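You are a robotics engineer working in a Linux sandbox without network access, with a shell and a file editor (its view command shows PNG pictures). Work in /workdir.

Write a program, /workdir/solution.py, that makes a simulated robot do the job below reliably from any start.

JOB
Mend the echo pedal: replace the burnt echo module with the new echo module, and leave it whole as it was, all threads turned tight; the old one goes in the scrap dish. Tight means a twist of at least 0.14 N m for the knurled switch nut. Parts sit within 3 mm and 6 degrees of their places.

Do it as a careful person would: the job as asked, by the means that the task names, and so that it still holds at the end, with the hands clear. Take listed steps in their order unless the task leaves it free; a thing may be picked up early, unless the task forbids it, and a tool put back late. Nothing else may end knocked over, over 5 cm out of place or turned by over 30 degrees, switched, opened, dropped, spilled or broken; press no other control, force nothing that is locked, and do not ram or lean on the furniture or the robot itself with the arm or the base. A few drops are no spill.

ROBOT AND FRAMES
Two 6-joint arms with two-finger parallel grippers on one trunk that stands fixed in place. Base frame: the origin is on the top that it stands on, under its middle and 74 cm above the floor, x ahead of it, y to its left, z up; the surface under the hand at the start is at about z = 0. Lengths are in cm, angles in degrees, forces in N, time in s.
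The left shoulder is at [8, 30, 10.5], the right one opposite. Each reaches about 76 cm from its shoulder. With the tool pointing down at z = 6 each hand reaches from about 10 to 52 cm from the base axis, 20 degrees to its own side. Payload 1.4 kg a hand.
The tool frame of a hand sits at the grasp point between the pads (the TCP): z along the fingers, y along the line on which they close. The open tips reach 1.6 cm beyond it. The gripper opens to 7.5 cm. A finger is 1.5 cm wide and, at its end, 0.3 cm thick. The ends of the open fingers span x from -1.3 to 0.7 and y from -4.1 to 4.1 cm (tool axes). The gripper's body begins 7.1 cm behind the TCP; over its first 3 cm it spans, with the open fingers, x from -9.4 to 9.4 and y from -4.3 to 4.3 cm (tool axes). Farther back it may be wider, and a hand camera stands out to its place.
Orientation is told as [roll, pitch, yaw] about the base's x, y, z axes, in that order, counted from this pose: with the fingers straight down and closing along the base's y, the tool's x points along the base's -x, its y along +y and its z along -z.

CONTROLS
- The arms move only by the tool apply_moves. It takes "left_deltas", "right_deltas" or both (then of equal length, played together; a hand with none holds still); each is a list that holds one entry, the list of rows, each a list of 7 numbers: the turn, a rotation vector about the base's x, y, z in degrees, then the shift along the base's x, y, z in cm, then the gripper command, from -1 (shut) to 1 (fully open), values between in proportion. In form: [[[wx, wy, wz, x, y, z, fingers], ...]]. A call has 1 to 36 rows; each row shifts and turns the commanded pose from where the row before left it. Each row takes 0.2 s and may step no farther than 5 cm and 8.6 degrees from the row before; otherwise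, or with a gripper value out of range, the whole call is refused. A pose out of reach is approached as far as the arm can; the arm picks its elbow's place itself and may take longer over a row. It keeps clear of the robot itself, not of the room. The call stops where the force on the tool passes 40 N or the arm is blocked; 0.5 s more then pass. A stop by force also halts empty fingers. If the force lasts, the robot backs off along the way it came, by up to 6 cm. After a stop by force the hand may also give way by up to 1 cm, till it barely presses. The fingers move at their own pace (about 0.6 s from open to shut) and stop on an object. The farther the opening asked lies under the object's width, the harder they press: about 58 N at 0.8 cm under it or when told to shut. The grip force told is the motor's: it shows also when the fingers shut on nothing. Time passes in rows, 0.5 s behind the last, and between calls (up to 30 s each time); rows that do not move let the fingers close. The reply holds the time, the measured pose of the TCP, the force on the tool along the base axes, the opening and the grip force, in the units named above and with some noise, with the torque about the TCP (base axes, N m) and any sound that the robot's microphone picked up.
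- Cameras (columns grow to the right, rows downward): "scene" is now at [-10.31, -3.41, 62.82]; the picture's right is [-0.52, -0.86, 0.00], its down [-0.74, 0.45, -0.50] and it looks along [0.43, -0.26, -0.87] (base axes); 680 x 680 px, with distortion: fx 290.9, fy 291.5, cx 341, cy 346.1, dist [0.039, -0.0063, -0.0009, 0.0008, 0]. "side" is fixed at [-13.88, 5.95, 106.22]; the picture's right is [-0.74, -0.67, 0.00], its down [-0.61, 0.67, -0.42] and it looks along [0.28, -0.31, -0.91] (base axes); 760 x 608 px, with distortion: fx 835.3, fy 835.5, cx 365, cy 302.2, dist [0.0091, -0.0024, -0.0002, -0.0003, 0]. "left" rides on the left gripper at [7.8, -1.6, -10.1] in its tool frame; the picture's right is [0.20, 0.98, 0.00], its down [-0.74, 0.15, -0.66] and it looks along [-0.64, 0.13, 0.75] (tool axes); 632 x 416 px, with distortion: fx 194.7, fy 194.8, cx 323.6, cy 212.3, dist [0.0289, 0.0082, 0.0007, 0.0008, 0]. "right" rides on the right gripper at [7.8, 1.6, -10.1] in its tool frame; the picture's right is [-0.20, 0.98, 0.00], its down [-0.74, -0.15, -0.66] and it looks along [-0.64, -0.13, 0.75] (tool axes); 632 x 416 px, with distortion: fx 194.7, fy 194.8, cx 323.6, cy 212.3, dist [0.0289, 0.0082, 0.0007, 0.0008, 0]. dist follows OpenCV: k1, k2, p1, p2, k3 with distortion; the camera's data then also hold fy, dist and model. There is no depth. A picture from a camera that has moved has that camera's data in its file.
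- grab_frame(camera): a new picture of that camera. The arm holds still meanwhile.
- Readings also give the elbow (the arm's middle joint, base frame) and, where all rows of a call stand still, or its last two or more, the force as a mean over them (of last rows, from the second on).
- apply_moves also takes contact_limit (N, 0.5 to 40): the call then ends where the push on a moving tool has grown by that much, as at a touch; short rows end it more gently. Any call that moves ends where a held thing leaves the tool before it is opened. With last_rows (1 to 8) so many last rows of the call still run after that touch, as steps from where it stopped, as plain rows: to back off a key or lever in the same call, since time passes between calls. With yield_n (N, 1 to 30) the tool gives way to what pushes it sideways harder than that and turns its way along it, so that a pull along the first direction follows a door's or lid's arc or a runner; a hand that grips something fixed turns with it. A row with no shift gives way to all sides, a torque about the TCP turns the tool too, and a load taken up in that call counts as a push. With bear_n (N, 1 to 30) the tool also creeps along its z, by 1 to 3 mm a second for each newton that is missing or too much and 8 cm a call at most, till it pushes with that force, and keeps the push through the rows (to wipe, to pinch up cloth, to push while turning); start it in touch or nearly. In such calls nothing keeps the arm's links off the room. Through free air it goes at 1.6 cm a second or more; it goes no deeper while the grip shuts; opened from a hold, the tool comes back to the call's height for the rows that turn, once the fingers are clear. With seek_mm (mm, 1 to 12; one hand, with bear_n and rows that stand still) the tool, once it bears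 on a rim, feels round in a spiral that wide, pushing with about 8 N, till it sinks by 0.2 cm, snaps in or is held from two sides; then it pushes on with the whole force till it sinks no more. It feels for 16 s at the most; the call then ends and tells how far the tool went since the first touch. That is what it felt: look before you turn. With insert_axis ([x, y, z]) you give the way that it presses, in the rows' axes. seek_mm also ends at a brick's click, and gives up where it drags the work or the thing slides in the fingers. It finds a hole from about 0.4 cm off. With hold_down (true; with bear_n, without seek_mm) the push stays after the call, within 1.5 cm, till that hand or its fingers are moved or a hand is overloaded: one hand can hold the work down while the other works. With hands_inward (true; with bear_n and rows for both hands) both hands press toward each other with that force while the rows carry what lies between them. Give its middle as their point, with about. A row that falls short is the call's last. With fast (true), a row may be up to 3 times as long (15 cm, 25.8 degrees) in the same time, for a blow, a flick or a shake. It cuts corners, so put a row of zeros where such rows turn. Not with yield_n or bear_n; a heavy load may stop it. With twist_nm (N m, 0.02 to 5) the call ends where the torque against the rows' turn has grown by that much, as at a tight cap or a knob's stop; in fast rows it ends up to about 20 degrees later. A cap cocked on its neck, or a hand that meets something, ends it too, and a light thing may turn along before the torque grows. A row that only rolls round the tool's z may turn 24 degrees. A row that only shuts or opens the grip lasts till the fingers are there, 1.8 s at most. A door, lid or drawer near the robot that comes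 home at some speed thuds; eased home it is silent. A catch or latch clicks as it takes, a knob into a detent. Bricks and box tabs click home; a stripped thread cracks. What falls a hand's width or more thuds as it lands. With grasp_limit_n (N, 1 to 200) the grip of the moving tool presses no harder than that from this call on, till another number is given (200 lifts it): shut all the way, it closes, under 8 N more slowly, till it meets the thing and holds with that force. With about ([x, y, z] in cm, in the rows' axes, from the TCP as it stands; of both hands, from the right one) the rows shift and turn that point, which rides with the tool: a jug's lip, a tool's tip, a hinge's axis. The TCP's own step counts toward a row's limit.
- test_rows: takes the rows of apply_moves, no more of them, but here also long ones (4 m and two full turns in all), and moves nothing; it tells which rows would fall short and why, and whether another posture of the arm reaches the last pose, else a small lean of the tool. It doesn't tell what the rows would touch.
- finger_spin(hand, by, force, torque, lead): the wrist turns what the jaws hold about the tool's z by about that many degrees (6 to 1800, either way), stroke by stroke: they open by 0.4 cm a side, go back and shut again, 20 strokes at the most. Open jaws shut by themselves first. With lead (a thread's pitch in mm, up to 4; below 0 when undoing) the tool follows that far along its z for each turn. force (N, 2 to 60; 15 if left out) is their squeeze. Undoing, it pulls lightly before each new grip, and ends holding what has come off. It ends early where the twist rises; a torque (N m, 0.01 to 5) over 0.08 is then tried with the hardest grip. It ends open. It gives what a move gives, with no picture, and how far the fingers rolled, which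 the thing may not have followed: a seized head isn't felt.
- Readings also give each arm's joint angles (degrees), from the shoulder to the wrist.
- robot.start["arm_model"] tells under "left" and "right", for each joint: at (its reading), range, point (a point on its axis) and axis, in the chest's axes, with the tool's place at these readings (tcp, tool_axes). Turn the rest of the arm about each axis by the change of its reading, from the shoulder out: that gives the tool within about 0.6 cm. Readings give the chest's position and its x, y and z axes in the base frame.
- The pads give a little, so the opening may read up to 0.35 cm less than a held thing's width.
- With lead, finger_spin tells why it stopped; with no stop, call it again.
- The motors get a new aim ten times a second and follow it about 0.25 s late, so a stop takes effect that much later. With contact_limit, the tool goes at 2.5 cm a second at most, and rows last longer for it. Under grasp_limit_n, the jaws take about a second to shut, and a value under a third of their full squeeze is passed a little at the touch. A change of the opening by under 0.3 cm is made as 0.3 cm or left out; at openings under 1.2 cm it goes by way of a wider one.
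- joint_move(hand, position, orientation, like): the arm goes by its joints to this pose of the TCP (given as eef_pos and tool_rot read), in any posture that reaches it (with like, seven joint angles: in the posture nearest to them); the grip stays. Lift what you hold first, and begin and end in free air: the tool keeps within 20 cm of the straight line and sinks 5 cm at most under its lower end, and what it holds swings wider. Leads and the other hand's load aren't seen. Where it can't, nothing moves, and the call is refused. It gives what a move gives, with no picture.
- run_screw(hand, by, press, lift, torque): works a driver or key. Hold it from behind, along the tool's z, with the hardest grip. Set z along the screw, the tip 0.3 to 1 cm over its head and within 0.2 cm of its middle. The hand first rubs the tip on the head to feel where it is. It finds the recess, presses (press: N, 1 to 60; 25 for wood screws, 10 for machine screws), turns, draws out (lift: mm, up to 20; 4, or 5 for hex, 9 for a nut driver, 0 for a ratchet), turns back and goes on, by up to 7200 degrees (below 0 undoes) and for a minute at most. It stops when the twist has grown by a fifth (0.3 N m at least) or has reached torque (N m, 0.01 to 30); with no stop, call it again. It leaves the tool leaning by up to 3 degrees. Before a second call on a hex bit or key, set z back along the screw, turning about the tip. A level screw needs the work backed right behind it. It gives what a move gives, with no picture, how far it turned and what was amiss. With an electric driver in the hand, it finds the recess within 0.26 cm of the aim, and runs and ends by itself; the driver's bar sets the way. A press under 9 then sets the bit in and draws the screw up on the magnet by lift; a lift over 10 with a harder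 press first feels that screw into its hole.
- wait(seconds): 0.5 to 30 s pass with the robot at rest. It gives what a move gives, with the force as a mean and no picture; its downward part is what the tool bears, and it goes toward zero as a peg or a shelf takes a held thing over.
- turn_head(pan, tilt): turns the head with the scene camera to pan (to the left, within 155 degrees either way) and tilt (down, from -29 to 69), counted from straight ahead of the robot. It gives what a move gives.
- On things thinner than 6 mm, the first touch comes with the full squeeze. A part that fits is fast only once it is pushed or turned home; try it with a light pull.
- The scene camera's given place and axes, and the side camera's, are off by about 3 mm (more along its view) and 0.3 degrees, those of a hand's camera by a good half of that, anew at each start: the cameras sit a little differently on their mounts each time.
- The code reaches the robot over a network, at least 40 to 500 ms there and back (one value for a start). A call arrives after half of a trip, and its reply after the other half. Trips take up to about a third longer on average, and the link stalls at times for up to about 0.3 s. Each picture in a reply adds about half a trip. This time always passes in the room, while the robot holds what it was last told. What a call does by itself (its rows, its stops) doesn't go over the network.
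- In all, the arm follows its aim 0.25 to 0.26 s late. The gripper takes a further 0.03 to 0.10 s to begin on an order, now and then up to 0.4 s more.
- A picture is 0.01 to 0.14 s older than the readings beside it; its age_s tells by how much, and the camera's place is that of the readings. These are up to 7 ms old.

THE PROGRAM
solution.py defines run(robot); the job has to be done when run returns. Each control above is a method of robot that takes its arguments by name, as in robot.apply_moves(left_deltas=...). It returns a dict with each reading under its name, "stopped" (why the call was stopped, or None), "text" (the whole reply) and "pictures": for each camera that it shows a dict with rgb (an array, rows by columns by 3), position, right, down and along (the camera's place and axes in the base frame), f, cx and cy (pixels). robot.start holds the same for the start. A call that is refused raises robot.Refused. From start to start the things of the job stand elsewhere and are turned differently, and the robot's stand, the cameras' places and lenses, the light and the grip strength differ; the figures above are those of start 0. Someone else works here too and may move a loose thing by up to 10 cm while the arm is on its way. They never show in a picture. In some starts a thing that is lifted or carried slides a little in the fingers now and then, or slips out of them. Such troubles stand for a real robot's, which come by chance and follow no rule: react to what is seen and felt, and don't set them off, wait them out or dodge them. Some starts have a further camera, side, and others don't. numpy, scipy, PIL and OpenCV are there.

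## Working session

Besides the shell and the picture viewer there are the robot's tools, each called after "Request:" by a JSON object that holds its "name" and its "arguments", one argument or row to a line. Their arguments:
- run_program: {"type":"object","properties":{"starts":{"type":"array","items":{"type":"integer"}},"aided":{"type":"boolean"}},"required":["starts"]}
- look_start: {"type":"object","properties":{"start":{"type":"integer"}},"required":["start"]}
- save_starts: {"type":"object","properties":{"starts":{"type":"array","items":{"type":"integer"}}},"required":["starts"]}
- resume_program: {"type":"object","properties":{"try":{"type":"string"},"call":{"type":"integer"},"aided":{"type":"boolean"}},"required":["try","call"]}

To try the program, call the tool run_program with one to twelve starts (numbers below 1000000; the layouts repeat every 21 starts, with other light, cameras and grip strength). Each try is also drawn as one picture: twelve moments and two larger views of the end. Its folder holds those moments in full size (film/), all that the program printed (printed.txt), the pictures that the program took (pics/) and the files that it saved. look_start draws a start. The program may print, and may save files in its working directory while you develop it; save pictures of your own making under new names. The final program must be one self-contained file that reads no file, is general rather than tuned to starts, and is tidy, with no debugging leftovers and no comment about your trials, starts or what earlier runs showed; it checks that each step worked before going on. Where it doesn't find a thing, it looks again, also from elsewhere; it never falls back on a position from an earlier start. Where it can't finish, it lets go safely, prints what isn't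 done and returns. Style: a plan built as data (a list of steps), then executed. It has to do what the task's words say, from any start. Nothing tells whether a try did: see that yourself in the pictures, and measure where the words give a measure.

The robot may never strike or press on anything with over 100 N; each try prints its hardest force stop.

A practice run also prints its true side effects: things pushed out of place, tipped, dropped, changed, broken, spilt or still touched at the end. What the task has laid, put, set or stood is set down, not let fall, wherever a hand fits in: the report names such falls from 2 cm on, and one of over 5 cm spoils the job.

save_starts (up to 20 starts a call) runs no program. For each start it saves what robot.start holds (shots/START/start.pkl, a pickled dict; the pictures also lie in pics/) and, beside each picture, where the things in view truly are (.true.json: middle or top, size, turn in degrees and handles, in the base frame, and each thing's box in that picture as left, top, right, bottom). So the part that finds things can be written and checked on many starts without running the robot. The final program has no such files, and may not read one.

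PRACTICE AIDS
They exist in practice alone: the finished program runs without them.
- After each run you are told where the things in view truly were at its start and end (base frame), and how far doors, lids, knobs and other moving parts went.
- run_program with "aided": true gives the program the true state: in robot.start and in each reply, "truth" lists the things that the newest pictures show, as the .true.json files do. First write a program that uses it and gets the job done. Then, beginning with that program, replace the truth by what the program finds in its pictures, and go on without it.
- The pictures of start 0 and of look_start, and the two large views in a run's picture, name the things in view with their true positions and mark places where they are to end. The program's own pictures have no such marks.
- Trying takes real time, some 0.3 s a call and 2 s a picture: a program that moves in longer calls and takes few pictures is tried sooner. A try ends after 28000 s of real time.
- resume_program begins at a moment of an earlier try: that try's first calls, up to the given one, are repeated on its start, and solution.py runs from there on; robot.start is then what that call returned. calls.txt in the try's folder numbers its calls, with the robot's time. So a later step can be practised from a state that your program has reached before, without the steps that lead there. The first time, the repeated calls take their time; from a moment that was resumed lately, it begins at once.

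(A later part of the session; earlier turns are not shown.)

```bash
cd /workdir; wc -l src/*.py solution.py; cat src/i_run.py
```

```text
   101 src/a_geo.py
   138 src/b_arm.py
   301 src/c_vis.py
   162 src/d_things.py
   233 src/e_rig.py
   330 src/f_bench.py
   285 src/g_plan.py
   561 src/h_job.py
    67 src/i_run.py
  2151 solution.py
  4329 total
from h_job import *

# ---------------------------------------------------------------- the plan

ATTEMPTS = 8
# Each step is a name and its actions (a method of Job with its arguments). After a mishap the step begins again;
# an action whose result still stands passes at once.
PLAN = [
    ("look round", [("survey",)]),
    ("calibrate the left hand", [("calibrate", "left")]),
    ("calibrate the right hand", [("calibrate", "right")]),
    ("make room for turning the nut", [("slide_clear",)]),
    ("take knob 3 off", [("pull_off", "knob 3"), ("park", "knob 3")]),
    ("take knob 2 off", [("pull_off", "knob 2"), ("park", "knob 2")]),
    ("take knob 1 off", [("pull_off", "knob 1"), ("park", "knob 1")]),
    ("take the nut off", [("unscrew", "nut"), ("park", "nut")]),
    ("take the cover off", [("lift_off", "cover"), ("park", "cover")]),
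    ("scrap the burnt module", [("pull_off", "burnt module"), ("discard", "burnt module")]),
    ("plug the new module in", [("plug_in", "new module", 0.25)]),
    ("put the cover on", [("fit", "cover", 0.35)]),
    ("screw the nut tight", [("fit", "nut", 1.1), ("screw_on", "nut")]),
    ("put knob 1 on", [("plug_in", "knob 1", 0.45)]),
    ("put knob 2 on", [("plug_in", "knob 2", 0.45)]),
    ("put knob 3 on", [("plug_in", "knob 3", 0.45)]),
    ("take the hands clear", [("withdraw",)]),
]


def tried(action, *arguments):
    """Runs an action and tells whether it worked."""
    try:
        action(*arguments)
    except Trouble as trouble:
        print(f"{action.__name__}: {trouble}")
        log("TROUBLE", action.__name__, trouble)  # dev
        return False
    return True


def recover(job, empty_hands):
    """Frees the hands, the one that holds the pedal last, and may set down what they carry."""
    for hand in sorted(job.rig.hands, key=lambda hand: hand.duty == "hold"):
        tried(job.free, hand)
    tried(job.glance)
    for hand in job.rig.hands if empty_hands else ():
        tried(job.put_aside, hand)


def carry_out(job, actions):
    for hand in job.rig.hands:
        hand.snags = []
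    for attempt in range(ATTEMPTS):
        if all(tried(getattr(job, action), *arguments) for action, *arguments in actions):
            tried(job.glance)
            return True
        recover(job, attempt % 2 == 1)
    return False


def run(robot):
    job = Job(robot)
    for index, (_, actions) in enumerate(PLAN):
        if not carry_out(job, actions):
            tried(job.withdraw)
            print("Not done:", "; ".join(name for name, _ in PLAN[index:]))
            return
    print("The pedal is mended and the burnt module is in the scrap dish.")
```

```bash
cd /workdir; cat src/h_job.py
```

```text
from g_plan import *

# ---------------------------------------------------------------- the skills

HOVER = 3.5
LOOKOUTS = ((21, 28, 0), (19, 42, 30), (21, 14, -35))
RUB_FORCE, RUB_RADII = 2.5, (0.8, 0.9, 1.1, 0.8, 1.3, 1.0, 0.7, 1.3)
THREAD_PITCH, THREAD_ANGLE = 0.1, 6 * 360
SNUG_TWIST, TIGHT_TWIST = 0.18, 0.25


class Job:
    def __init__(self, robot):
        self.rig = Rig(robot)
        self.bench = Bench(self.rig)
        self.planner = Planner(self.bench)
        self.pedal, self.parts, self.frame_of = self.bench.pedal, self.bench.parts, self.bench.frame_of
        self.fixed_cameras = [name for name in ("scene", "side") if name in robot.start["pictures"]]
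        self.unwound = 0.0

    # moving

    def travel(self, hand, goal, opening=None):
        """Brings a hand through free air to a pose; the other one makes room unless it has a duty."""
        if self.rig.other(hand).duty is None:
            self.make_room(self.rig.other(hand))
        self.go(hand, goal, hand.opening if opening is None else opening)

    def go(self, hand, goal, opening, slack=0.6):
        way, lack = self.planner.route(hand, goal, hand.width if hand.part else opening)
        if lack > slack:
            hand.snags.append(goal)
            raise NoWay(f"no free way for the {hand.side} hand")
        hand.opening, hand.duty = opening, None
        hand.glide(way)

    def rest(self, hand, slack=0.6):
        side = hand.link.outward
        self.go(hand, tool_at([*(hand.link.base[:2] + [13, 15 * side]), 15, 0, 0, 50 * side]), hand.opening, slack)
        hand.duty = "rest"

    def make_room(self, hand):
        """Rests a hand; if the other one hems it in, that one leaves first."""
        try:
            self.rest(hand, 0.15)
        except NoWay:
            with suppress(NoWay):
                self.rest(self.rig.other(hand))
            self.rest(hand)

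    def withdraw(self):
        """Rests both hands, the one that is farther on its own side first."""
        for hand in sorted(self.rig.hands, key=lambda hand: -hand.tool[1, 3] * hand.link.outward):
            if hand.duty != "rest":
                self.make_room(hand)

    # looking

    def look(self, hand):
        return Sight(self.rig, hand.side)

    def sights(self):
        """Pictures from ever new places."""
        for name in [hand.side for hand in self.rig.hands if hand.duty is None] + self.fixed_cameras:
            yield Sight(self.rig, name)
        for x, y, spin in LOOKOUTS:
            for hand in [hand for hand in self.rig.hands if hand.duty != "hold"]:
                try:
                    self.travel(hand, tool_at([x, y * hand.link.outward, 13, 0, 0, spin * hand.link.outward]))
                except Trouble:
                    continue
                yield self.look(hand)
                yield Sight(self.rig, "scene")

    def find(self, *things):
        """Looks round until the places of the things are known."""
        sights = self.sights()
        while missing := [thing for thing in things if self.frame_of(thing) is None]:
            sight = next(sights, None)
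            if sight is None:
                raise Trouble(f"the {missing[0].name} is not in sight")
            for thing in missing:
                if not (isinstance(thing, Part) and self.bench.spot_on_seat(sight, thing)):
                    self.bench.spot(sight, thing)

    def check(self, sight, thing):
        """Measures a thing anew and tells how far off it was; if it is not there, the step is given up."""
        before = self.frame_of(thing)
        if not self.bench.see(sight, thing):
            if not thing.hand:
                self.bench.lose(thing)
            raise Trouble(f"the {thing.name} is not where it was")
        return norm(gap(self.frame_of(thing), before)[:3])

    def survey(self):
        bench = self.bench
        self.rig.call("turn_head", pan=0.0, tilt=69.0)
        sight = Sight(self.rig, "scene")
        bench.spot_leaflet(sight)
        bench.chart(sight)
        for hand in self.rig.hands:
            hand.rise(4.0)
        self.withdraw()
        sight = Sight(self.rig, "scene")
        if bench.leaflet.frame is None:
            bench.spot_leaflet(sight)
        self.find(self.pedal, *bench.dishes)
        self.parts["new module"].heading = self.pedal.heading
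        bench.chart(sight)

    def glance(self):
        """Lets the head see where the leaflet and the dishes stand now; someone may have moved them."""
        sight = Sight(self.rig, "scene")
        self.bench.spot_leaflet(sight)
        for dish in self.bench.dishes:
            self.bench.spot(sight, dish)

    def calibrate(self, side):
        """Shows a hand the pedal from several sides, which tells the errors of its joints. Then the head looks
        at the part of the table that this arm hid before."""
        hand = next(hand for hand in self.rig.hands if hand.side == side)
        self.find(self.pedal)
        seen = 0
        for roll in (0, 55, -55):
            self.travel(hand, self.planner.overlook(hand, self.pedal, roll), 4.5)
            seen += self.bench.see(self.look(hand), self.pedal)
        if not seen:
            self.bench.lose(self.pedal)
            raise Trouble("the pedal is not where it seemed to be")
        sight = Sight(self.rig, "scene")
        for thing in (*self.bench.dishes, self.parts["new module"]):
            self.bench.spot(sight, thing)
        self.bench.chart(sight)

    # pressing with shut fingers

    def press_on(self, hand, spot, force):
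        """Presses down on the pedal with shut fingers; spot is their pose in its axes."""
        self.travel(hand, raised(self.frame_of(self.pedal) @ spot, HOVER + 0.5), 0.0)
        for height in (1.8, 0.4):
            if self.check(self.look(hand), self.pedal) > 2.0:
                raise Trouble("the pedal has been moved")
            hand.settle(raised(self.frame_of(self.pedal) @ spot, height), 0.1)
        hand.duty = "hold"
        if not hand.touch_down(0.4):
            raise Trouble("the fingers did not meet the pedal")
        hand.press(force)
        self.bench.jostle()
        log("holding", hand.side, hand.force, gap(hand.tool, self.frame_of(self.pedal) @ spot))  # dev

    def let_up(self):
        for hand in self.rig.hands:
            if hand.duty == "hold":
                hand.duty = None
                hand.rise(2.5)

    # taking and setting down

    def clasp(self, part, hand, grasp, span):
        """Brings the fingers round a part, looking on the way, and shuts them."""
        self.travel(hand, raised(self.frame_of(part) @ grasp, HOVER), opening_for(part, span))
        if not part.seated:
            self.bench.attend(part, LOOSE_SPREAD)
        for height in (1.5, 0.0, 0.0):
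            if self.check(self.look(hand), self.pedal if part.seated else part) > 2.0:
                raise Trouble(f"the {part.name} has been moved")
            hand.settle(raised(self.frame_of(part) @ grasp, height), 0.06 if height == 0 else 0.12)
        self.shut(hand, part, span)

    def take(self, part, hand, grasp, span):
        self.clasp(part, hand, grasp, span)
        self.bench.attach(part, hand, grasp)

    def shut(self, hand, part, span):
        hand.grip(0.0)
        log("shut", part.name, hand.width, span)  # dev
        if abs(hand.width + 0.12 - span) > 0.3:
            hand.grip(opening_for(part, span))
            raise Trouble(f"the fingers did not get hold of the {part.name}")

    def pick_up(self, part, choice):
        if choice is None:
            self.bench.doubt(part)
            raise Trouble(f"no hand can take the {part.name}")
        on_pedal = self.frame_of(part)[2, 3] > DISH_FLOOR + 0.1
        self.take(part, *choice)
        if on_pedal and not self.lifts_freely(part):
            part.fitted = True
            raise Trouble(f"the {part.name} sits fast")
        part.hand.rise(max(part.clear - 0.8, 0.5) if on_pedal else 2.5)

    def lifts_freely(self, part):
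        """Tries with a light pull whether a held part comes away from the pedal; if not, lets go of it there."""
        hand, start = part.hand, part.hand.read[2, 3]
        hand.shift((0, 0, 2.0), 7)
        rise = hand.read[2, 3] - start
        log("lift test", rise)  # dev
        self.bench.jostle()
        if rise > 0.7 and self.bench.stays_down(self.look(hand), part, rise):
            return True
        hand.shift((0, 0, -2.0), 7)
        self.let_go(part, True)
        return False

    def fetch(self, part, goal):
        """Gets a part into a hand that can bring it to goal; the table serves for a change of hands."""
        for _ in range(2):
            self.find(part)
            through = self.planner.grasp(part, [self.frame_of(part), goal])
            self.pick_up(part, through or self.planner.lifting(part))
            if through:
                return
            self.park(part.name, goal)
        raise Trouble(f"no hand can bring the {part.name} to its place")

    def let_go(self, part, seated=False):
        hand = part.hand
        self.bench.detach(part, seated)
        hand.shift((0, 0, max(hand.read[2, 3] - hand.command[2, 3], 0)), 3)
        hand.grip(opening_for(part, hand.width))
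        hand.rise(HOVER)

    def set_down(self, part, frame):
        hand = part.hand
        self.travel(hand, raised(frame @ inv(part.frame), 2.0))
        self.bench.see(self.look(hand), part)
        hand.settle(raised(frame @ inv(part.frame), 0.7), 0.15)
        if not hand.touch_down(0.7):
            raise Trouble(f"nothing bears the {part.name}")
        log("set down", part.name, gap(self.frame_of(part), frame))  # dev
        self.let_go(part)
        self.bench.attend(part, LOOSE_SPREAD)
        if not self.bench.see(self.look(hand), part):
            self.bench.lose(part)

    def park(self, name, next_place=None):
        """Brings a part that is off its seat to bare table."""
        part = self.parts[name]
        self.let_up()
        self.find(self.pedal, part)
        if not part.hand and not part.seated and part.frame[2, 3] > DISH_FLOOR:
            self.pick_up(part, self.planner.lifting(part))
        if part.hand:
            seat = self.frame_of(self.pedal) @ part.seat
            frame = self.planner.parking(part, seat if next_place is None else next_place)
            if frame is None:
                raise Trouble(f"no room to set the {name} down")
            self.set_down(part, frame)
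        self.find(part)
        if part.seated or part.frame[2, 3] > DISH_FLOOR:
            raise Trouble(f"the {name} is not on the table")

    def discard(self, name):
        """Sets a part down in the scrap dish."""
        part, dish = self.parts[name], self.bench.scrap
        self.let_up()
        self.find(dish, part)
        if part.seated:
            raise Trouble(f"the {name} is still on its seat")
        if part.hand and self.planner.in_dish(part, dish) is None:
            self.park(name, dish.frame)
        if not part.hand and not dish.holds(part.frame, 1.3):
            self.fetch(part, raised(dish.frame, DISH_FLOOR))
        if part.hand:
            self.travel(part.hand, raised(self.place_in(dish, part) @ inv(part.frame), 5.0))
            self.find_anew(dish)
            self.set_down(part, self.place_in(dish, part))
        self.find(part)
        if not dish.holds(part.frame, 1.3):
            raise Trouble(f"the {name} is not in the {dish.name}")

    def place_in(self, dish, part):
        frame = self.planner.in_dish(part, dish)
        if frame is None:
            raise Trouble(f"the {part.hand.side} hand does not reach into the {dish.name}")
        return frame

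    def find_anew(self, thing):
        self.bench.lose(thing)
        self.find(thing)

    def slide_clear(self):
        """Slides the pedal, by its cover, away from a shoulder that it stands too near."""
        self.find(self.pedal)
        cover, goal = self.parts["cover"], self.planner.roomier()
        choice = None if goal is None else self.planner.grasp(cover, [self.frame_of(cover)])
        if choice:
            hand = choice[0]
            self.clasp(cover, *choice)
            held = inv(hand.tool) @ self.frame_of(self.pedal)
            hand.drag(raised(goal @ inv(held), 0.2))
            self.bench.put(self.pedal, hand.tool @ held)
            hand.grip(opening_for(cover, hand.width))
            hand.rise(HOVER)
            self.check(self.look(hand), self.pedal)

    # taking the pedal apart

    def pull_off(self, name):
        """Pulls a part off its seat while the other hand holds the pedal down."""
        part = self.parts[name]
        self.find(self.pedal, part)
        if not part.seated:
            return
        hand, grasp, span, hold = self.planner.pull(part)
        self.press_on(self.rig.other(hand), hold, HOLD_FORCE)
        self.take(part, hand, grasp, span)
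        start, self.rig.heard = hand.read, ""
        self.bench.jostle()
        for step in (2.5, 1.2, 1.2, 1.2, 1.2):
            hand.shift((0, 0, step), int(step / 0.3))
            rise = hand.read[2, 3] - start[2, 3]
            log("pull", gap(hand.read, hand.command), rise, hand.force, hand.width)  # dev
            popped = "pop" in self.rig.heard
            if rise > part.clear + 0.9 and (popped or self.bench.stays_down(self.look(hand), part, rise)):
                hand.command = hand.read
                return
            if rise > part.clear + 1.6:
                break
        hand.shift(gap(start, hand.command), 14)
        self.let_go(part, True)
        self.confirm_seat(hand, part)
        raise Trouble(f"the {name} does not come off")

    def nut_pose(self, yaw, lift=0.0):
        nut = self.parts["nut"]
        return raised(pose(self.frame_of(nut)[:3, 3]) @ grasp_of(nut, yaw, 0.0)[0], lift)

    def ready_to_screw(self, nut, undo):
        """Holds the pedal and brings the other hand over the nut; gives it and the yaws of its strokes."""
        hand, low, high, hold = self.planner.screwing(nut)
        start, end = (low, high) if undo else (high, low)
        self.press_on(self.rig.other(hand), hold, HOLD_FORCE)
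        self.travel(hand, self.nut_pose(start, HOVER), NUT_OPENING)
        self.confirm_seat(hand, nut)
        return hand, start, end

    def release_nut(self, hand):
        if hand.opening < NUT_OPENING:
            hand.grip(NUT_OPENING)
            hand.ease()
            self.bench.jostle()
            self.bench.see(self.look(hand), self.pedal)

    def regrip_nut(self, hand, yaw):
        """Brings the open fingers to a yaw round the nut and shuts them."""
        nut = self.parts["nut"]
        self.release_nut(hand)
        hand.glide([self.nut_pose(yaw, 0.4)])
        sight = self.look(hand)
        self.check(sight, self.pedal)
        self.bench.gauge(sight, nut)
        truth("seat", nut)  # dev
        hand.settle(self.nut_pose(yaw), 0.1, 3)
        self.shut(hand, nut, nut.spans[0])

    def turn_nut(self, hand, start, end, home=None, **limits):
        """Makes a stroke with the nut in the fingers; tells whether a limit on the twist ended it.
        A pedal that has crept is drawn back on the way, till the nut is at home."""
        shares, before = np.linspace(0, 1, int(abs(end - start) / 7.5) + 2)[1:], hand.read
        back = np.zeros(2) if home is None else gap(home, self.frame_of(self.parts["nut"]))[:2]
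        if norm(back) > 1.7:
            raise Trouble("the pedal has crept away")
        tools = [flat(*share * back.clip(-0.8, 0.8)) @ self.nut_pose(start + angle, THREAD_PITCH * angle / 360)
                 for share, angle in zip(shares, shares * (end - start))]
        stop = hand.follow(hand.aim(np.array(tools)), **limits)
        self.unwound += gap(hand.read, before)[5]
        log("stroke", self.parts["nut"].lift, stop, gap(hand.read, hand.command), hand.force, hand.moment, hand.width, "back", back)  # dev
        if stop == "reach":
            raise NoWay(f"the {hand.side} hand does not get round")
        return stop == "twist"

    def unscrew(self, name):
        nut = self.parts[name]
        self.find(self.pedal, nut)
        if not nut.seated:
            return
        hand, start, end = self.ready_to_screw(nut, True)
        home = self.frame_of(nut)
        for _ in range(int(2 * THREAD_ANGLE / (end - start))):
            self.regrip_nut(hand, start)
            self.turn_nut(hand, start, end, home)
            if self.unwound > THREAD_ANGLE + 60:
                self.bench.attach(nut, hand, grasp_of(nut, yaw_of(inv(self.frame_of(nut)) @ hand.tool) - 180, 0.0)[0])
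                if self.lifts_freely(nut):
                    hand.rise(1.5)
                    return
        raise Trouble("the nut does not come off")

    def lift_off(self, name):
        part = self.parts[name]
        self.find(self.pedal, part)
        if not part.seated:
            return
        choice = self.planner.lifting(part) or self.planner.grasp(part, [self.frame_of(part)])
        if choice is None:
            raise Trouble(f"no hand can take the {name}")
        self.take(part, *choice)
        start = part.hand.tool
        for height in (0.8, 2.0, part.clear + 1.2):
            part.hand.settle(raised(start, height), 0.15, 2)
        self.bench.jostle()

    # putting it together

    def over_seat(self, part, lift):
        """The tool's pose that holds a part over its seat."""
        return raised(self.frame_of(self.pedal) @ part.seat @ inv(part.frame), lift)

    def off_seat(self, part):
        return own_gap(self.frame_of(part), self.frame_of(self.pedal) @ part.seat)

    def observe(self, part, pedal_too):
        """Measures a held part and the pedal under it."""
        sight = self.look(part.hand)
        self.check(sight, part)
        if pedal_too and self.check(sight, self.pedal) > 2.0:
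            raise Trouble("the pedal has been moved")
        truth("observe", part)  # dev

    def confirm_seat(self, hand, part):
        """Makes sure that a part stands on its seat, and measures how high; gives the picture that shows it."""
        for _ in range(2):
            sight = self.look(hand)
            self.check(sight, self.pedal)
            if self.bench.gauge(sight, part):
                truth("seat", part)  # dev
                return sight
        self.bench.lose(part)
        raise Trouble(f"the {part.name} is not on its seat")

    def line_up(self, part):
        """Brings a held part just over its seat. A wide one hides the pedal, so it first waits beside it."""
        hand, above = part.hand, self.over_seat(part, part.clear + 1.3)
        beside = [flat(*self.frame_of(self.pedal)[:2, 1] * side) @ above for side in (-7, 7)]
        self.travel(hand, min(beside, key=lambda t: self.planner.strain(hand, t, hand.width)) if part.wide else above)
        self.observe(part, True)
        if part.wide:
            hand.glide([self.over_seat(part, part.clear + 1.3)], 1.2)
        for lift in (part.clear + 0.6, part.entry + 0.3):
            hand.settle(self.over_seat(part, lift), 0.06, 2)
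            self.observe(part, not part.wide)
        hand.settle(self.over_seat(part, part.entry + 0.3), 0.06, 2)

    def rub(self, part, radius):
        """Rubs a held part lightly on what bears it, in a spiral that narrows toward its seat."""
        hand, share = part.hand, np.arange(1, 37) / 36
        size, angles = np.minimum(9 * share, (1 - share) / 0.89), 28 * share + CHANCE.uniform(0, 2 * np.pi)
        spiral = flat(radius * size * np.cos(angles), radius * size * np.sin(angles), self.off_seat(part)[2],
                      2.5 * part.wide * size * np.sin(1.5 * angles))
        aims = hand.aim(self.frame_of(self.pedal) @ part.seat @ spiral @ inv(part.frame))
        hand.follow(hand.link.lead_for(aims, RUB_FORCE))
        self.bench.jostle()

    def work_in(self, part, depth):
        """Lowers a held part to within depth of its seat, rubbing it over whatever stops it."""
        for rubs, radius in enumerate(RUB_RADII):
            part.hand.touch_down(0.0)
            self.observe(part, not part.wide)
            off = self.off_seat(part)
            log("borne", off, part.hand.force)  # dev
            if norm(off[:2]) > 0.55:
                break
            if off[2] < depth + 0.04 * rubs:
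                return
            self.rub(part, radius)
        raise Trouble(f"the {part.name} does not go onto its seat")

    def fit(self, name, depth):
        """Sets a part on its seat, no higher than depth, and lets go of it."""
        part = self.parts[name]
        self.find(self.pedal, part)
        if part.fitted:
            return
        if not part.hand:
            self.fetch(part, raised(self.frame_of(self.pedal) @ part.seat, depth / 2))
        hand, self.rig.heard = part.hand, ""
        self.bench.see(self.look(hand), part)
        self.line_up(part)
        self.work_in(part, depth)
        self.let_go(part, True)
        askew = self.bench.askew(self.confirm_seat(hand, part), part)
        log("askew", askew)  # dev
        part.fitted = part.lift < min(depth + 0.3, part.clear - 0.15) and abs(askew) < 3.3
        if not part.fitted:
            raise Trouble(f"the {name} does not stand right on its seat")
        if part.wide:
            self.bench.reseat(part, True)

    def plug_in(self, name, depth):
        """Fits a part and pushes on its top till it snaps home."""
        part = self.parts[name]
        self.find(self.pedal, part)
        if part.seated and not part.fitted:
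            self.pull_off(name)
            self.let_up()
        self.fit(name, depth)
        hand, spot = self.planner.pushing(part)
        for force in PUSH_FORCES:
            self.press_on(hand, spot, force)
            self.let_up()
            self.confirm_seat(hand, part)
            if self.rig.heard.rfind("snap") > self.rig.heard.rfind("pop"):
                return
        part.fitted = False
        raise Trouble(f"the {name} does not snap home")

    def screw_on(self, name):
        """Runs the nut down its thread and turns it tight."""
        nut, friction = self.parts[name], [0.12]
        hand, start, end = self.ready_to_screw(nut, False)
        home = self.frame_of(nut)
        for _ in range(int(1.7 * THREAD_ANGLE / (start - end))):
            self.regrip_nut(hand, start)
            if not self.turn_nut(hand, start, end, home, twist_nm=SNUG_TWIST):
                friction.append(hand.moment[2])
                continue
            log("holder after stop", self.rig.other(hand).force)  # dev
            self.rig.other(hand).press(HOLD_FORCE)
            self.regrip_nut(hand, start)
            if self.twist_to(hand, start, np.median(friction) + TIGHT_TWIST):
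                self.release_nut(hand)
                hand.rise(HOVER)
                self.let_up()
                return
        raise Trouble("the nut does not get tight")

    def twist_to(self, hand, start, twist):
        """Turns the nut on in small steps; tells whether the wrist came to bear a twist."""
        holder, felt = self.rig.other(hand), []
        held_at = holder.read
        for yaw in np.arange(start, start - 60, -5.0):
            self.turn_nut(hand, yaw, yaw - 5.0)
            log("holder", holder.force, gap(holder.read, held_at))  # dev
            felt.append(hand.moment[2])
            if len(felt) > 2 and np.mean(felt[-3:]) > twist:
                return True
            if norm(gap(holder.read, held_at)[:3]) > 0.8:
                raise Trouble("the pedal turns with the nut")
        return False

    # when a step has gone wrong

    def free(self, hand):
        """Takes a hand clear of what it touches; a part that has caught on its seat stays there."""
        if hand.duty == "rest":
            return
        hand.snags.append(hand.tool)
        hand.ease()
        part, hand.duty = hand.part, None
        if part and hand.width < part.size.min() / 2:
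            self.bench.lose(part)
        if not hand.part and hand.opening < hand.width - 0.3:
            hand.grip(min(hand.width + 1.2, 7.5))
        if hand.part and self.pedal.frame is not None and norm(self.off_seat(part)[:3]) < part.entry:
            self.lifts_freely(part)
        hand.rise(float(np.clip(7.5 - hand.beads()[:, 2].min(), 0.5, 6.0)))

    def put_aside(self, hand):
        if hand.part:
            self.park(hand.part.name)
```

```bash
cd /workdir; cat src/f_bench.py
```

```text
from e_rig import *

# ---------------------------------------------------------------- the bench: looking, finding and free room

CELL, GRID_CORNER = 0.25, np.array([1.0, -62.0])
GRID = stack(*np.meshgrid(np.arange(180), np.arange(496), indexing="ij")) * CELL + GRID_CORNER
CLUTTER_HEIGHTS = ((0.0, 5.0), (3.0, 10.0))
LOOSE_SPREAD = spread_of(0.5, 0.5, 0.02, 0.3, 0.3, 8.0)
GRIP_SPREAD = spread_of(0.1, 0.03, 0.03, 0.5, 1.0, 1.0)
LEEWAYS = dict(pedal=((0.02, 0.02, 0.1), (0.3, 0.3, 2.0), (1.5, 1.5, 8.0)),
               loose=((0.02, 0.02, 0, 0, 0, 0.5), (1.0, 1.0, 0, 0, 0, 10.0)),
               held=((0.03, 0.03, 0.02, 0.3, 0.3, 0.3), (0.25, 0.25, 0.25, 5.0, 5.0, 3.0)))
WEAK_MATCH, FAIR_MATCH, GOOD_MATCH = 0.36, 0.48, 0.74
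SEAT_SPREAD = spread_of(0.04, 0.04, 0.3, 0.3, 0.3, 0.3)
LIFT_SPREAD = spread_of(0.6, 0.6, 0.15, 1.0, 0.7, 2.5)
JOSTLE_SPREAD = spread_of(0.25, 0.25, 1.5)
FIXED_CAMERA_SPREAD = spread_of(1.0, 1.0, 0.5, 0.5, 0.5, 6.0)


def cells(points):
    index = np.round((points[..., :2] - GRID_CORNER) / CELL).astype(int)
    return tuple(np.moveaxis(np.clip(index, 0, np.array(GRID.shape[:2]) - 1), -1, 0))


def distances(mask):
    """For each cell, the distance (cm) to the nearest one of the mask."""
    return np.minimum(cv2.distanceTransform((~mask).astype(np.uint8), cv2.DIST_L2, 5), 400) * CELL


class Sight:
    """A picture, with the arms as they stood in it."""

    def __init__(self, rig, name, picture=None):
        self.view = View(picture or rig.call("grab_frame", camera=name)["pictures"][name])
        self.hand = next((hand for hand in rig.hands if hand.side == name), None)
        others = [hand for hand in rig.hands if hand is not self.hand]
        self.arms = Balls(np.vstack([hand.link.beads(hand.tool, hand.width) for hand in others]))
        if self.hand:
            self.hand.arrive(self.view.told @ inv(self.hand.told_mount))
            self.hand.fit_mount(self.view)
            self.fingers = [(solid, inv(self.hand.mount), 0.12) for solid in gripper(self.hand.width)]

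    @property
    def camera(self):
        return self.hand.tool @ self.hand.mount if self.hand else self.view.told


class Bench:
    def __init__(self, rig):
        self.rig, self.belief, self.parts = rig, rig.belief, make_parts()
        self.pedal, self.leaflet = Pedal(self.parts), Leaflet()
        self.spares, self.scrap = Dish("spares dish", (-0.37, 0.55, 0.22)), Dish("scrap dish", (0.37, 0.29, 0.2))
        self.dishes = [self.spares, self.scrap]
        self.fixtures = blocks_of([Prism(circle(5.5), 0, 4), Prism(circle(3.6), 0, 14)])
        for hand in rig.hands:
            foot = hand.link.base[:2]
            self.fixtures += blocks_of([Prism(circle(4.2, foot), 0, 8), Prism(rounded(7.4, 20.5, at=foot), 0, 1.5)])
        self.attended, self.charted = None, []
        self.chart()

    # what stands where

    def frame_of(self, thing):
        if thing is self.pedal:
            return None if thing.frame is None else flat(*np.insert(self.belief.mean[PEDAL], 2, 0))
        if thing.hand:
            return thing.hand.tool @ thing.frame
        if thing.seated and self.pedal.frame is not None:
            return raised(self.frame_of(self.pedal) @ thing.seat, thing.lift)
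        return None if thing.seated else thing.frame

    def obstacles(self, without=()):
        """The frame and the blocks of each thing that stands on the table."""
        things = [self.leaflet, self.pedal, *self.dishes] + [part for part in self.parts.values() if not part.hand]
        known = [(self.frame_of(thing), thing.blocks) for thing in things if thing not in without]
        return [(np.eye(4), self.fixtures)] + [entry for entry in known if entry[0] is not None]

    def room(self, beads, without=()):
        """Each sphere's distance, up to 4 cm, from the table and all that is on it."""
        points, radii = beads[..., :3].reshape(-1, 3), beads[..., 3].ravel()
        over = [np.hypot(aside[cells(points)], np.maximum(points[:, 2] - top, 0)) for aside, top in self.clutter]
        room = np.minimum(np.min([points[:, 2], *over], 0) - radii, 4.0)
        for frame, blocks in self.obstacles(without):
            local, corners = carry(inv(frame), points), np.vstack([block.corners for block in blocks])
            outside = np.maximum(corners.min(0) - local, local - corners.max(0)).max(1)
            near = np.flatnonzero(outside - radii < room)
            for block in blocks if len(near) else ():
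                room[near] = np.minimum(room[near], block.distance(local[near]) - radii[near])
        return room.reshape(beads.shape[:-1])

    def floors(self, thing):
        """The heights at which a thing may have come to lie: on the table, or a small one on the cover."""
        cover = self.parts["cover"]
        if thing.size[0] > cover.size[1] or cover.hand or self.frame_of(cover) is None:
            return [0.0]
        return [0.0, self.frame_of(cover)[2, 3] + cover.size[2]]

    def support(self, thing, frame):
        """The height of what a thing stands on that seems to be at a frame."""
        floor = min(self.floors(thing), key=lambda floor: abs(floor - frame[2, 3]))
        in_dish = isinstance(thing, Part) and any(dish.holds(frame) for dish in self.dishes)
        return floor or DISH_FLOOR * in_dish

    # looking

    def blockers(self, sight, thing=None, grow=0.0):
        """What may hide a thing in a sight."""
        back, own = inv(sight.camera), [thing]
        own += [part for part in self.parts.values() if part.seated and thing is self.pedal]
        found = [(sight.arms, back, 0.3 + grow)]
        found += [(block, back @ frame, grow) for frame, blocks in self.obstacles(own) for block in blocks]
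        for held in [part for part in self.parts.values() if part.hand and part is not thing]:
            found += [(block, back @ self.frame_of(held), 0.1) for block in held.blocks]
        return found + (sight.fingers if sight.hand else [])

    def survey_map(self, sight, height, thing=None, grow=0.0):
        """The table's cells as a sight shows them at a height: tints against the wood's, and which are seen."""
        points = carry(inv(sight.camera), stack(*np.moveaxis(GRID, -1, 0), height))
        pixels = sight.view.project(points)
        coarse = points[::2, ::2]
        seen = unhidden(coarse.reshape(-1, 3), self.blockers(sight, thing, grow)).reshape(coarse.shape[:2])
        seen = seen.repeat(2, 0).repeat(2, 1) & sight.view.inside(pixels) & (points[..., 2] > 0.4 * norm(points, -1))
        tints = sight.view.tints(pixels)[..., :2]
        wood = seen & (norm(tints - WOOD, -1) < 0.25) & (GRID[..., 0] < 30)
        return tints - (np.median(tints[wood], 0) if wood.sum() > 200 else WOOD), seen

    def chart(self, *sights):
        """Maps what these and the earlier sights of a fixed camera show of bare table and of other people's things,
        which are taken to be higher away from their edges."""
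        self.wood, known = np.zeros((2,) + GRID.shape[:2], bool)
        self.charted += sights
        for sight in self.charted:
            tints, seen = self.survey_map(sight, 0.0, grow=0.8)
            self.wood |= seen & (norm(cv2.GaussianBlur(tints, (0, 0), 1.0), -1) < 0.13)
            known |= seen
        clutter = cv2.morphologyEx((known & ~self.wood).astype(np.uint8), cv2.MORPH_OPEN, np.ones((7, 7), np.uint8))
        inside = distances((clutter == 0) | (GRID[..., 0] < 12))
        self.clutter = [(distances(inside > depth), top) for depth, top in CLUTTER_HEIGHTS]

    def likenesses(self, sight, thing, floor):
        """Fits of a thing's edges wherever a sight shows a patch of its colour and size at a height."""
        tints, seen = self.survey_map(sight, floor + 0.8 * thing.size[2], thing)
        mask = seen & (norm(tints - thing.tint[:2], -1) < thing.tint[2])
        if floor:
            on_cover = carry(inv(self.frame_of(self.parts["cover"])), stack(*np.moveaxis(GRID, -1, 0), 0))
            mask &= np.all(np.abs(on_cover[..., :2]) < self.parts["cover"].size[:2] / 2 + 1.5, -1)
        patches = cv2.morphologyEx(mask.astype(np.uint8), cv2.MORPH_CLOSE, np.ones((3, 3), np.uint8))
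        count, labels = cv2.connectedComponents(patches)
        shares = np.bincount(labels.ravel(), minlength=count)[1:] * CELL ** 2 / thing.size[:2].prod()
        back, blockers, fits = inv(sight.camera), self.blockers(sight, thing), []
        spread = FIXED_CAMERA_SPREAD + (spread_of(0, 0, 0.5, 2, 2, 0) if sight.hand else 0)
        for label in [k + 1 for k in np.argsort(np.abs(np.log(shares)))[:4] if 0.3 < shares[k] < 3.5]:
            (x, y), (length, width), yaw = cv2.minAreaRect(GRID[labels == label].astype(np.float32))
            yaws = yaw + 90 * (width > length) + np.arange(0, 360, 90 if np.ptp(thing.size[:2]) < 3 else 180)
            yaws = [yaw for yaw in yaws if thing.heading is None or abs(wrap(yaw - thing.heading)) <= 90]
            for yaw in yaws[:1] if thing.round else yaws:
                frame = back @ flat(x, y, self.support(thing, flat(x, y, floor)), yaw)
                fits.append(search(sight.view, thing.shape, frame, 0.7 + 0.12 * thing.size[0],
                                   0 if thing.round else 20, spread, blockers, 2))
        top = stack(*np.meshgrid(*[np.linspace(-0.4, 0.4, 7)] * 2), 0).reshape(-1, 3) * thing.size

        def credible(fit, frame):
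            faint = thing is self.parts["burnt module"] and self.scrap.holds(frame, 1.0)
            return (fit.match > (FAIR_MATCH if faint else 0.65) and self.in_view(fit, thing) > 0.55
                    and mask[cells(carry(frame, top))].mean() > 0.3 and not self.taken(frame, thing))

        return [fit for fit in fits if credible(fit, sight.camera @ fit.frame)]

    def spot(self, sight, thing):
        """Looks all over a sight for a thing. A dish near a part is placed by the same sight."""
        fits = [fit for floor in self.floors(thing) for fit in self.likenesses(sight, thing, floor)]
        log("spot", thing.name, [(f.match, f.seen, (sight.camera @ f.frame)[:3, 3]) for f in fits])  # dev
        if fits:
            frame = sight.camera @ max(fits, key=lambda fit: fit.match * fit.seen).frame
            for dish in self.dishes:
                if isinstance(thing, Part) and dish.holds(frame, -3.0):
                    self.spot(sight, dish)
            self.put(thing, frame)

    def spot_on_seat(self, sight, part):
        """Tells whether a near sight shows a lost part on its seat."""
        pedal = self.frame_of(self.pedal)
        if sight.hand and pedal is not None and norm(gap(pedal @ part.seat, sight.camera)[:3]) < 22:
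            self.reseat(part, True)
            if not (self.see(sight, self.pedal) and self.gauge(sight, part, GOOD_MATCH - 0.1)):
                self.reseat(part, False)
        return part.seated

    def taken(self, frame, thing):
        """Tells whether another thing of about its size is known to stand where a thing seems to be."""
        others = [self.frame_of(other) for other in [self.pedal, *self.parts.values()]
                  if other is not thing and not other.hand and 0.4 < other.size[0] / thing.size[0] < 2.5]
        return any(other is not None and norm(other[:2, 3] - frame[:2, 3]) < 1.6 for other in others)

    def spot_leaflet(self, sight):
        """Looks for the leaflet along the far side of the table, or round the place where it stood."""
        back, blockers, stood = inv(sight.camera), self.blockers(sight, self.leaflet), self.leaflet.frame
        starts = [flat(42, y, 0, -90) for y in range(-40, 41, 10)]
        if stood is not None:
            starts = [stood @ flat(x, y) for x in (-7, 0, 7) for y in (-5, 0, 5)]
        fit = max((search(sight.view, self.leaflet.shape, back @ start, (6, 8), 20, FIXED_CAMERA_SPREAD, blockers)
                   for start in starts), key=lambda fit: fit.match * np.sqrt(fit.seen))
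        log("leaflet", fit.match, fit.seen, self.in_view(fit, self.leaflet), (sight.camera @ fit.frame)[:3, 3])  # dev
        sure = fit.match > 0.8 and self.in_view(fit, self.leaflet) > 0.5
        if sure or (stood is None and fit.match > 0.55):
            self.put(self.leaflet, sight.camera @ fit.frame)

    @staticmethod
    def in_view(fit, thing):
        return fit.seen / max(visible_edges(thing.shape, fit.frame)[2].sum(), 1)

    def put(self, thing, frame):
        thing.frame, thing.heading = flat(*frame[:2, 3], self.support(thing, frame), yaw_of(frame)), yaw_of(frame)
        if thing is self.pedal:
            self.belief.mean[PEDAL] = *frame[:2, 3], yaw_of(frame)
            self.belief.recast(PEDAL, 0, spread_of(0.6, 0.6, 2.0))

    def slopes_of(self, thing):
        """How a thing's frame steps, in its own axes, with each entry of the belief."""
        frame, slopes = self.frame_of(thing), np.zeros((6, STATES))
        if thing is self.pedal or thing.seated:
            slopes[:2, PEDAL] = np.c_[frame[:2, :2].T, [0, 0 if thing is self.pedal else np.radians(thing.seat[0, 3])]]
            slopes[5, PEDAL] = 0, 0, 1
            return slopes
        slopes[:, PART] = np.eye(6)
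        return slopes + thing.hand.slopes(frame) if thing.hand else slopes

    def attend(self, part, spread):
        """Makes a loose part the one whose place the belief holds."""
        self.attended = part
        self.belief.recast(PART, 0, spread)

    def see(self, sight, thing):
        """Seeks the pedal or the attended part in a hand's picture, ever farther from where it is expected, and
        learns from that where it and the hands are; tells whether it was found."""
        frame, slots = self.frame_of(thing), PEDAL if thing is self.pedal else PART
        slopes = self.slopes_of(thing) - sight.hand.slopes(frame)
        expected, blockers = inv(sight.camera) @ frame, self.blockers(sight, thing)
        kind = "pedal" if thing is self.pedal else "held" if thing.hand else "loose"
        best, merit = None, WEAK_MATCH if kind == "loose" and not thing.wide else FAIR_MATCH
        for level, sigmas in enumerate(LEEWAYS[kind]):
            cov = self.belief.cov.copy()
            cov[slots, slots] += spread_of(*np.minimum(sigmas, 0.5 if thing.round and thing.hand else 99))
            spread = slopes @ cov @ slopes.T + FLOOR_SPREAD
            fit = locate(sight.view, thing.shape, expected, spread, blockers, not thing.round)
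            step = own_gap(fit.frame, expected)
            surprise = step @ np.linalg.solve(spread, step)
            log("measure", sight.hand.side, thing.name, fit.match, int(fit.seen), surprise, step, np.sqrt(np.diag(spread)))  # dev
            trace(sight, thing, fit, blockers)  # dev
            if fit.match - 0.07 * level > merit and fit.seen > 5 * thing.size[0] and surprise < 45:
                best, merit = (cov, spread, step, fit.information / 3), fit.match - 0.07 * level
            if merit > GOOD_MATCH:
                break
        if best:
            self.belief.cov = best[0]
            self.belief.learn(slopes, *best[1:])
            if self.attended:
                self.attended.frame = self.attended.frame @ nudge(np.eye(4), self.belief.mean[PART])
            self.belief.mean[PART] = 0
            if thing.pointed:
                thing.frame = thing.frame @ flat(yaw=self.askew(sight, thing))
        return bool(best)

    def askew(self, sight, part):
        """By how much a part's pointer is turned from where it is thought to point."""
        frame = inv(sight.camera) @ self.frame_of(part)
        return pointer_yaw(sight.view, frame, 0.1 if part.hand else 0.0) if part.pointed else 0.0

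    def gauge(self, sight, part, least_match=FAIR_MATCH):
        """Measures how high a part stands on its seat; tells whether it is there."""
        seat = inv(sight.camera) @ self.frame_of(self.pedal) @ part.seat
        fit = max((fit_edges(sight.view, part.shape, seat @ flat(z=lift), SEAT_SPREAD, self.blockers(sight, part),
                             (3, 2, 2)) for lift in np.arange(0, part.entry, 0.25)), key=lambda fit: fit.match)
        log("gauge", part.name, fit.match, fit.seen, own_gap(fit.frame, seat), "was", part.lift)  # dev
        trace(sight, part, fit, self.blockers(sight, part))  # dev
        if fit.match > least_match:
            self.reseat(part, True, max(own_gap(fit.frame, seat)[2], 0.0))
        return fit.match > least_match

    def stays_down(self, sight, part, rise):
        """Tells whether the pedal has stayed on the table, rather than risen or tipped with a lifted part."""
        frame, x = inv(sight.camera) @ self.frame_of(self.pedal), part.seat[0, 3]
        heel = -8.0 if x > -1 else 8.0
        tipped = flat(heel) @ pose(rotation=turn((0, np.degrees(rise / (heel - x)), 0))) @ flat(-heel)
        blockers = self.blockers(sight, self.pedal)
        fit = max((locate(sight.view, self.pedal.shape, frame @ way, LIFT_SPREAD, blockers, True)
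                   for way in (np.eye(4), tipped, flat(z=rise))), key=lambda fit: fit.match)
        log("pedal lift", rise, fit.match, carry(inv(frame) @ fit.frame, (x, 0, 0)))  # dev
        return carry(inv(frame) @ fit.frame, (x, 0, 0))[2] < rise / 2 if fit.match > FAIR_MATCH else rise > 1.5

    # changes

    def jostle(self):
        """Notes that a push or pull may have shifted the pedal."""
        self.belief.cov[PEDAL, PEDAL] += JOSTLE_SPREAD

    def attach(self, part, hand, grasp):
        """Notes that the fingers have shut on a part, which centres it and lays it along the pads."""
        frame = self.frame_of(part)
        axes = np.kron(np.eye(2), turn((0, 0, yaw_of(grasp) - 180)))
        kept = axes @ np.diag([1, 0, 1, 0, 1, len(part.spans) > 4]) @ axes.T
        self.belief.recast(PART, kept @ (self.slopes_of(part) - hand.slopes(frame)), axes @ GRIP_SPREAD @ axes.T)
        part.frame = inv(grasp) @ nudge(np.eye(4), kept @ own_gap(inv(hand.tool) @ frame, inv(grasp)))
        part.hand, hand.part, self.attended = hand, part, part
        self.reseat(part, False)

    def detach(self, part, seated=False):
        frame = self.frame_of(part)
        self.put(part, frame)
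        part.hand.part, part.hand, self.attended = None, None, None
        self.reseat(part, seated, max(frame[2, 3] - part.seat[2, 3], 0.0))

    def lose(self, thing):
        """Notes that a thing's place is no longer known."""
        if self.frame_of(thing) is not None:
            thing.heading = yaw_of(self.frame_of(thing))
        if thing.hand:
            self.detach(thing)
        elif thing.seated:
            self.reseat(thing, False)
        thing.frame, self.attended = None, None if thing is self.attended else self.attended

    def doubt(self, part):
        """Lets a loose part be sought anew."""
        if not part.seated:
            self.lose(part)

    def reseat(self, part, seated, lift=0.0):
        part.seated, part.lift, part.fitted = seated, lift, part.fitted and seated
        self.pedal.assemble()
```

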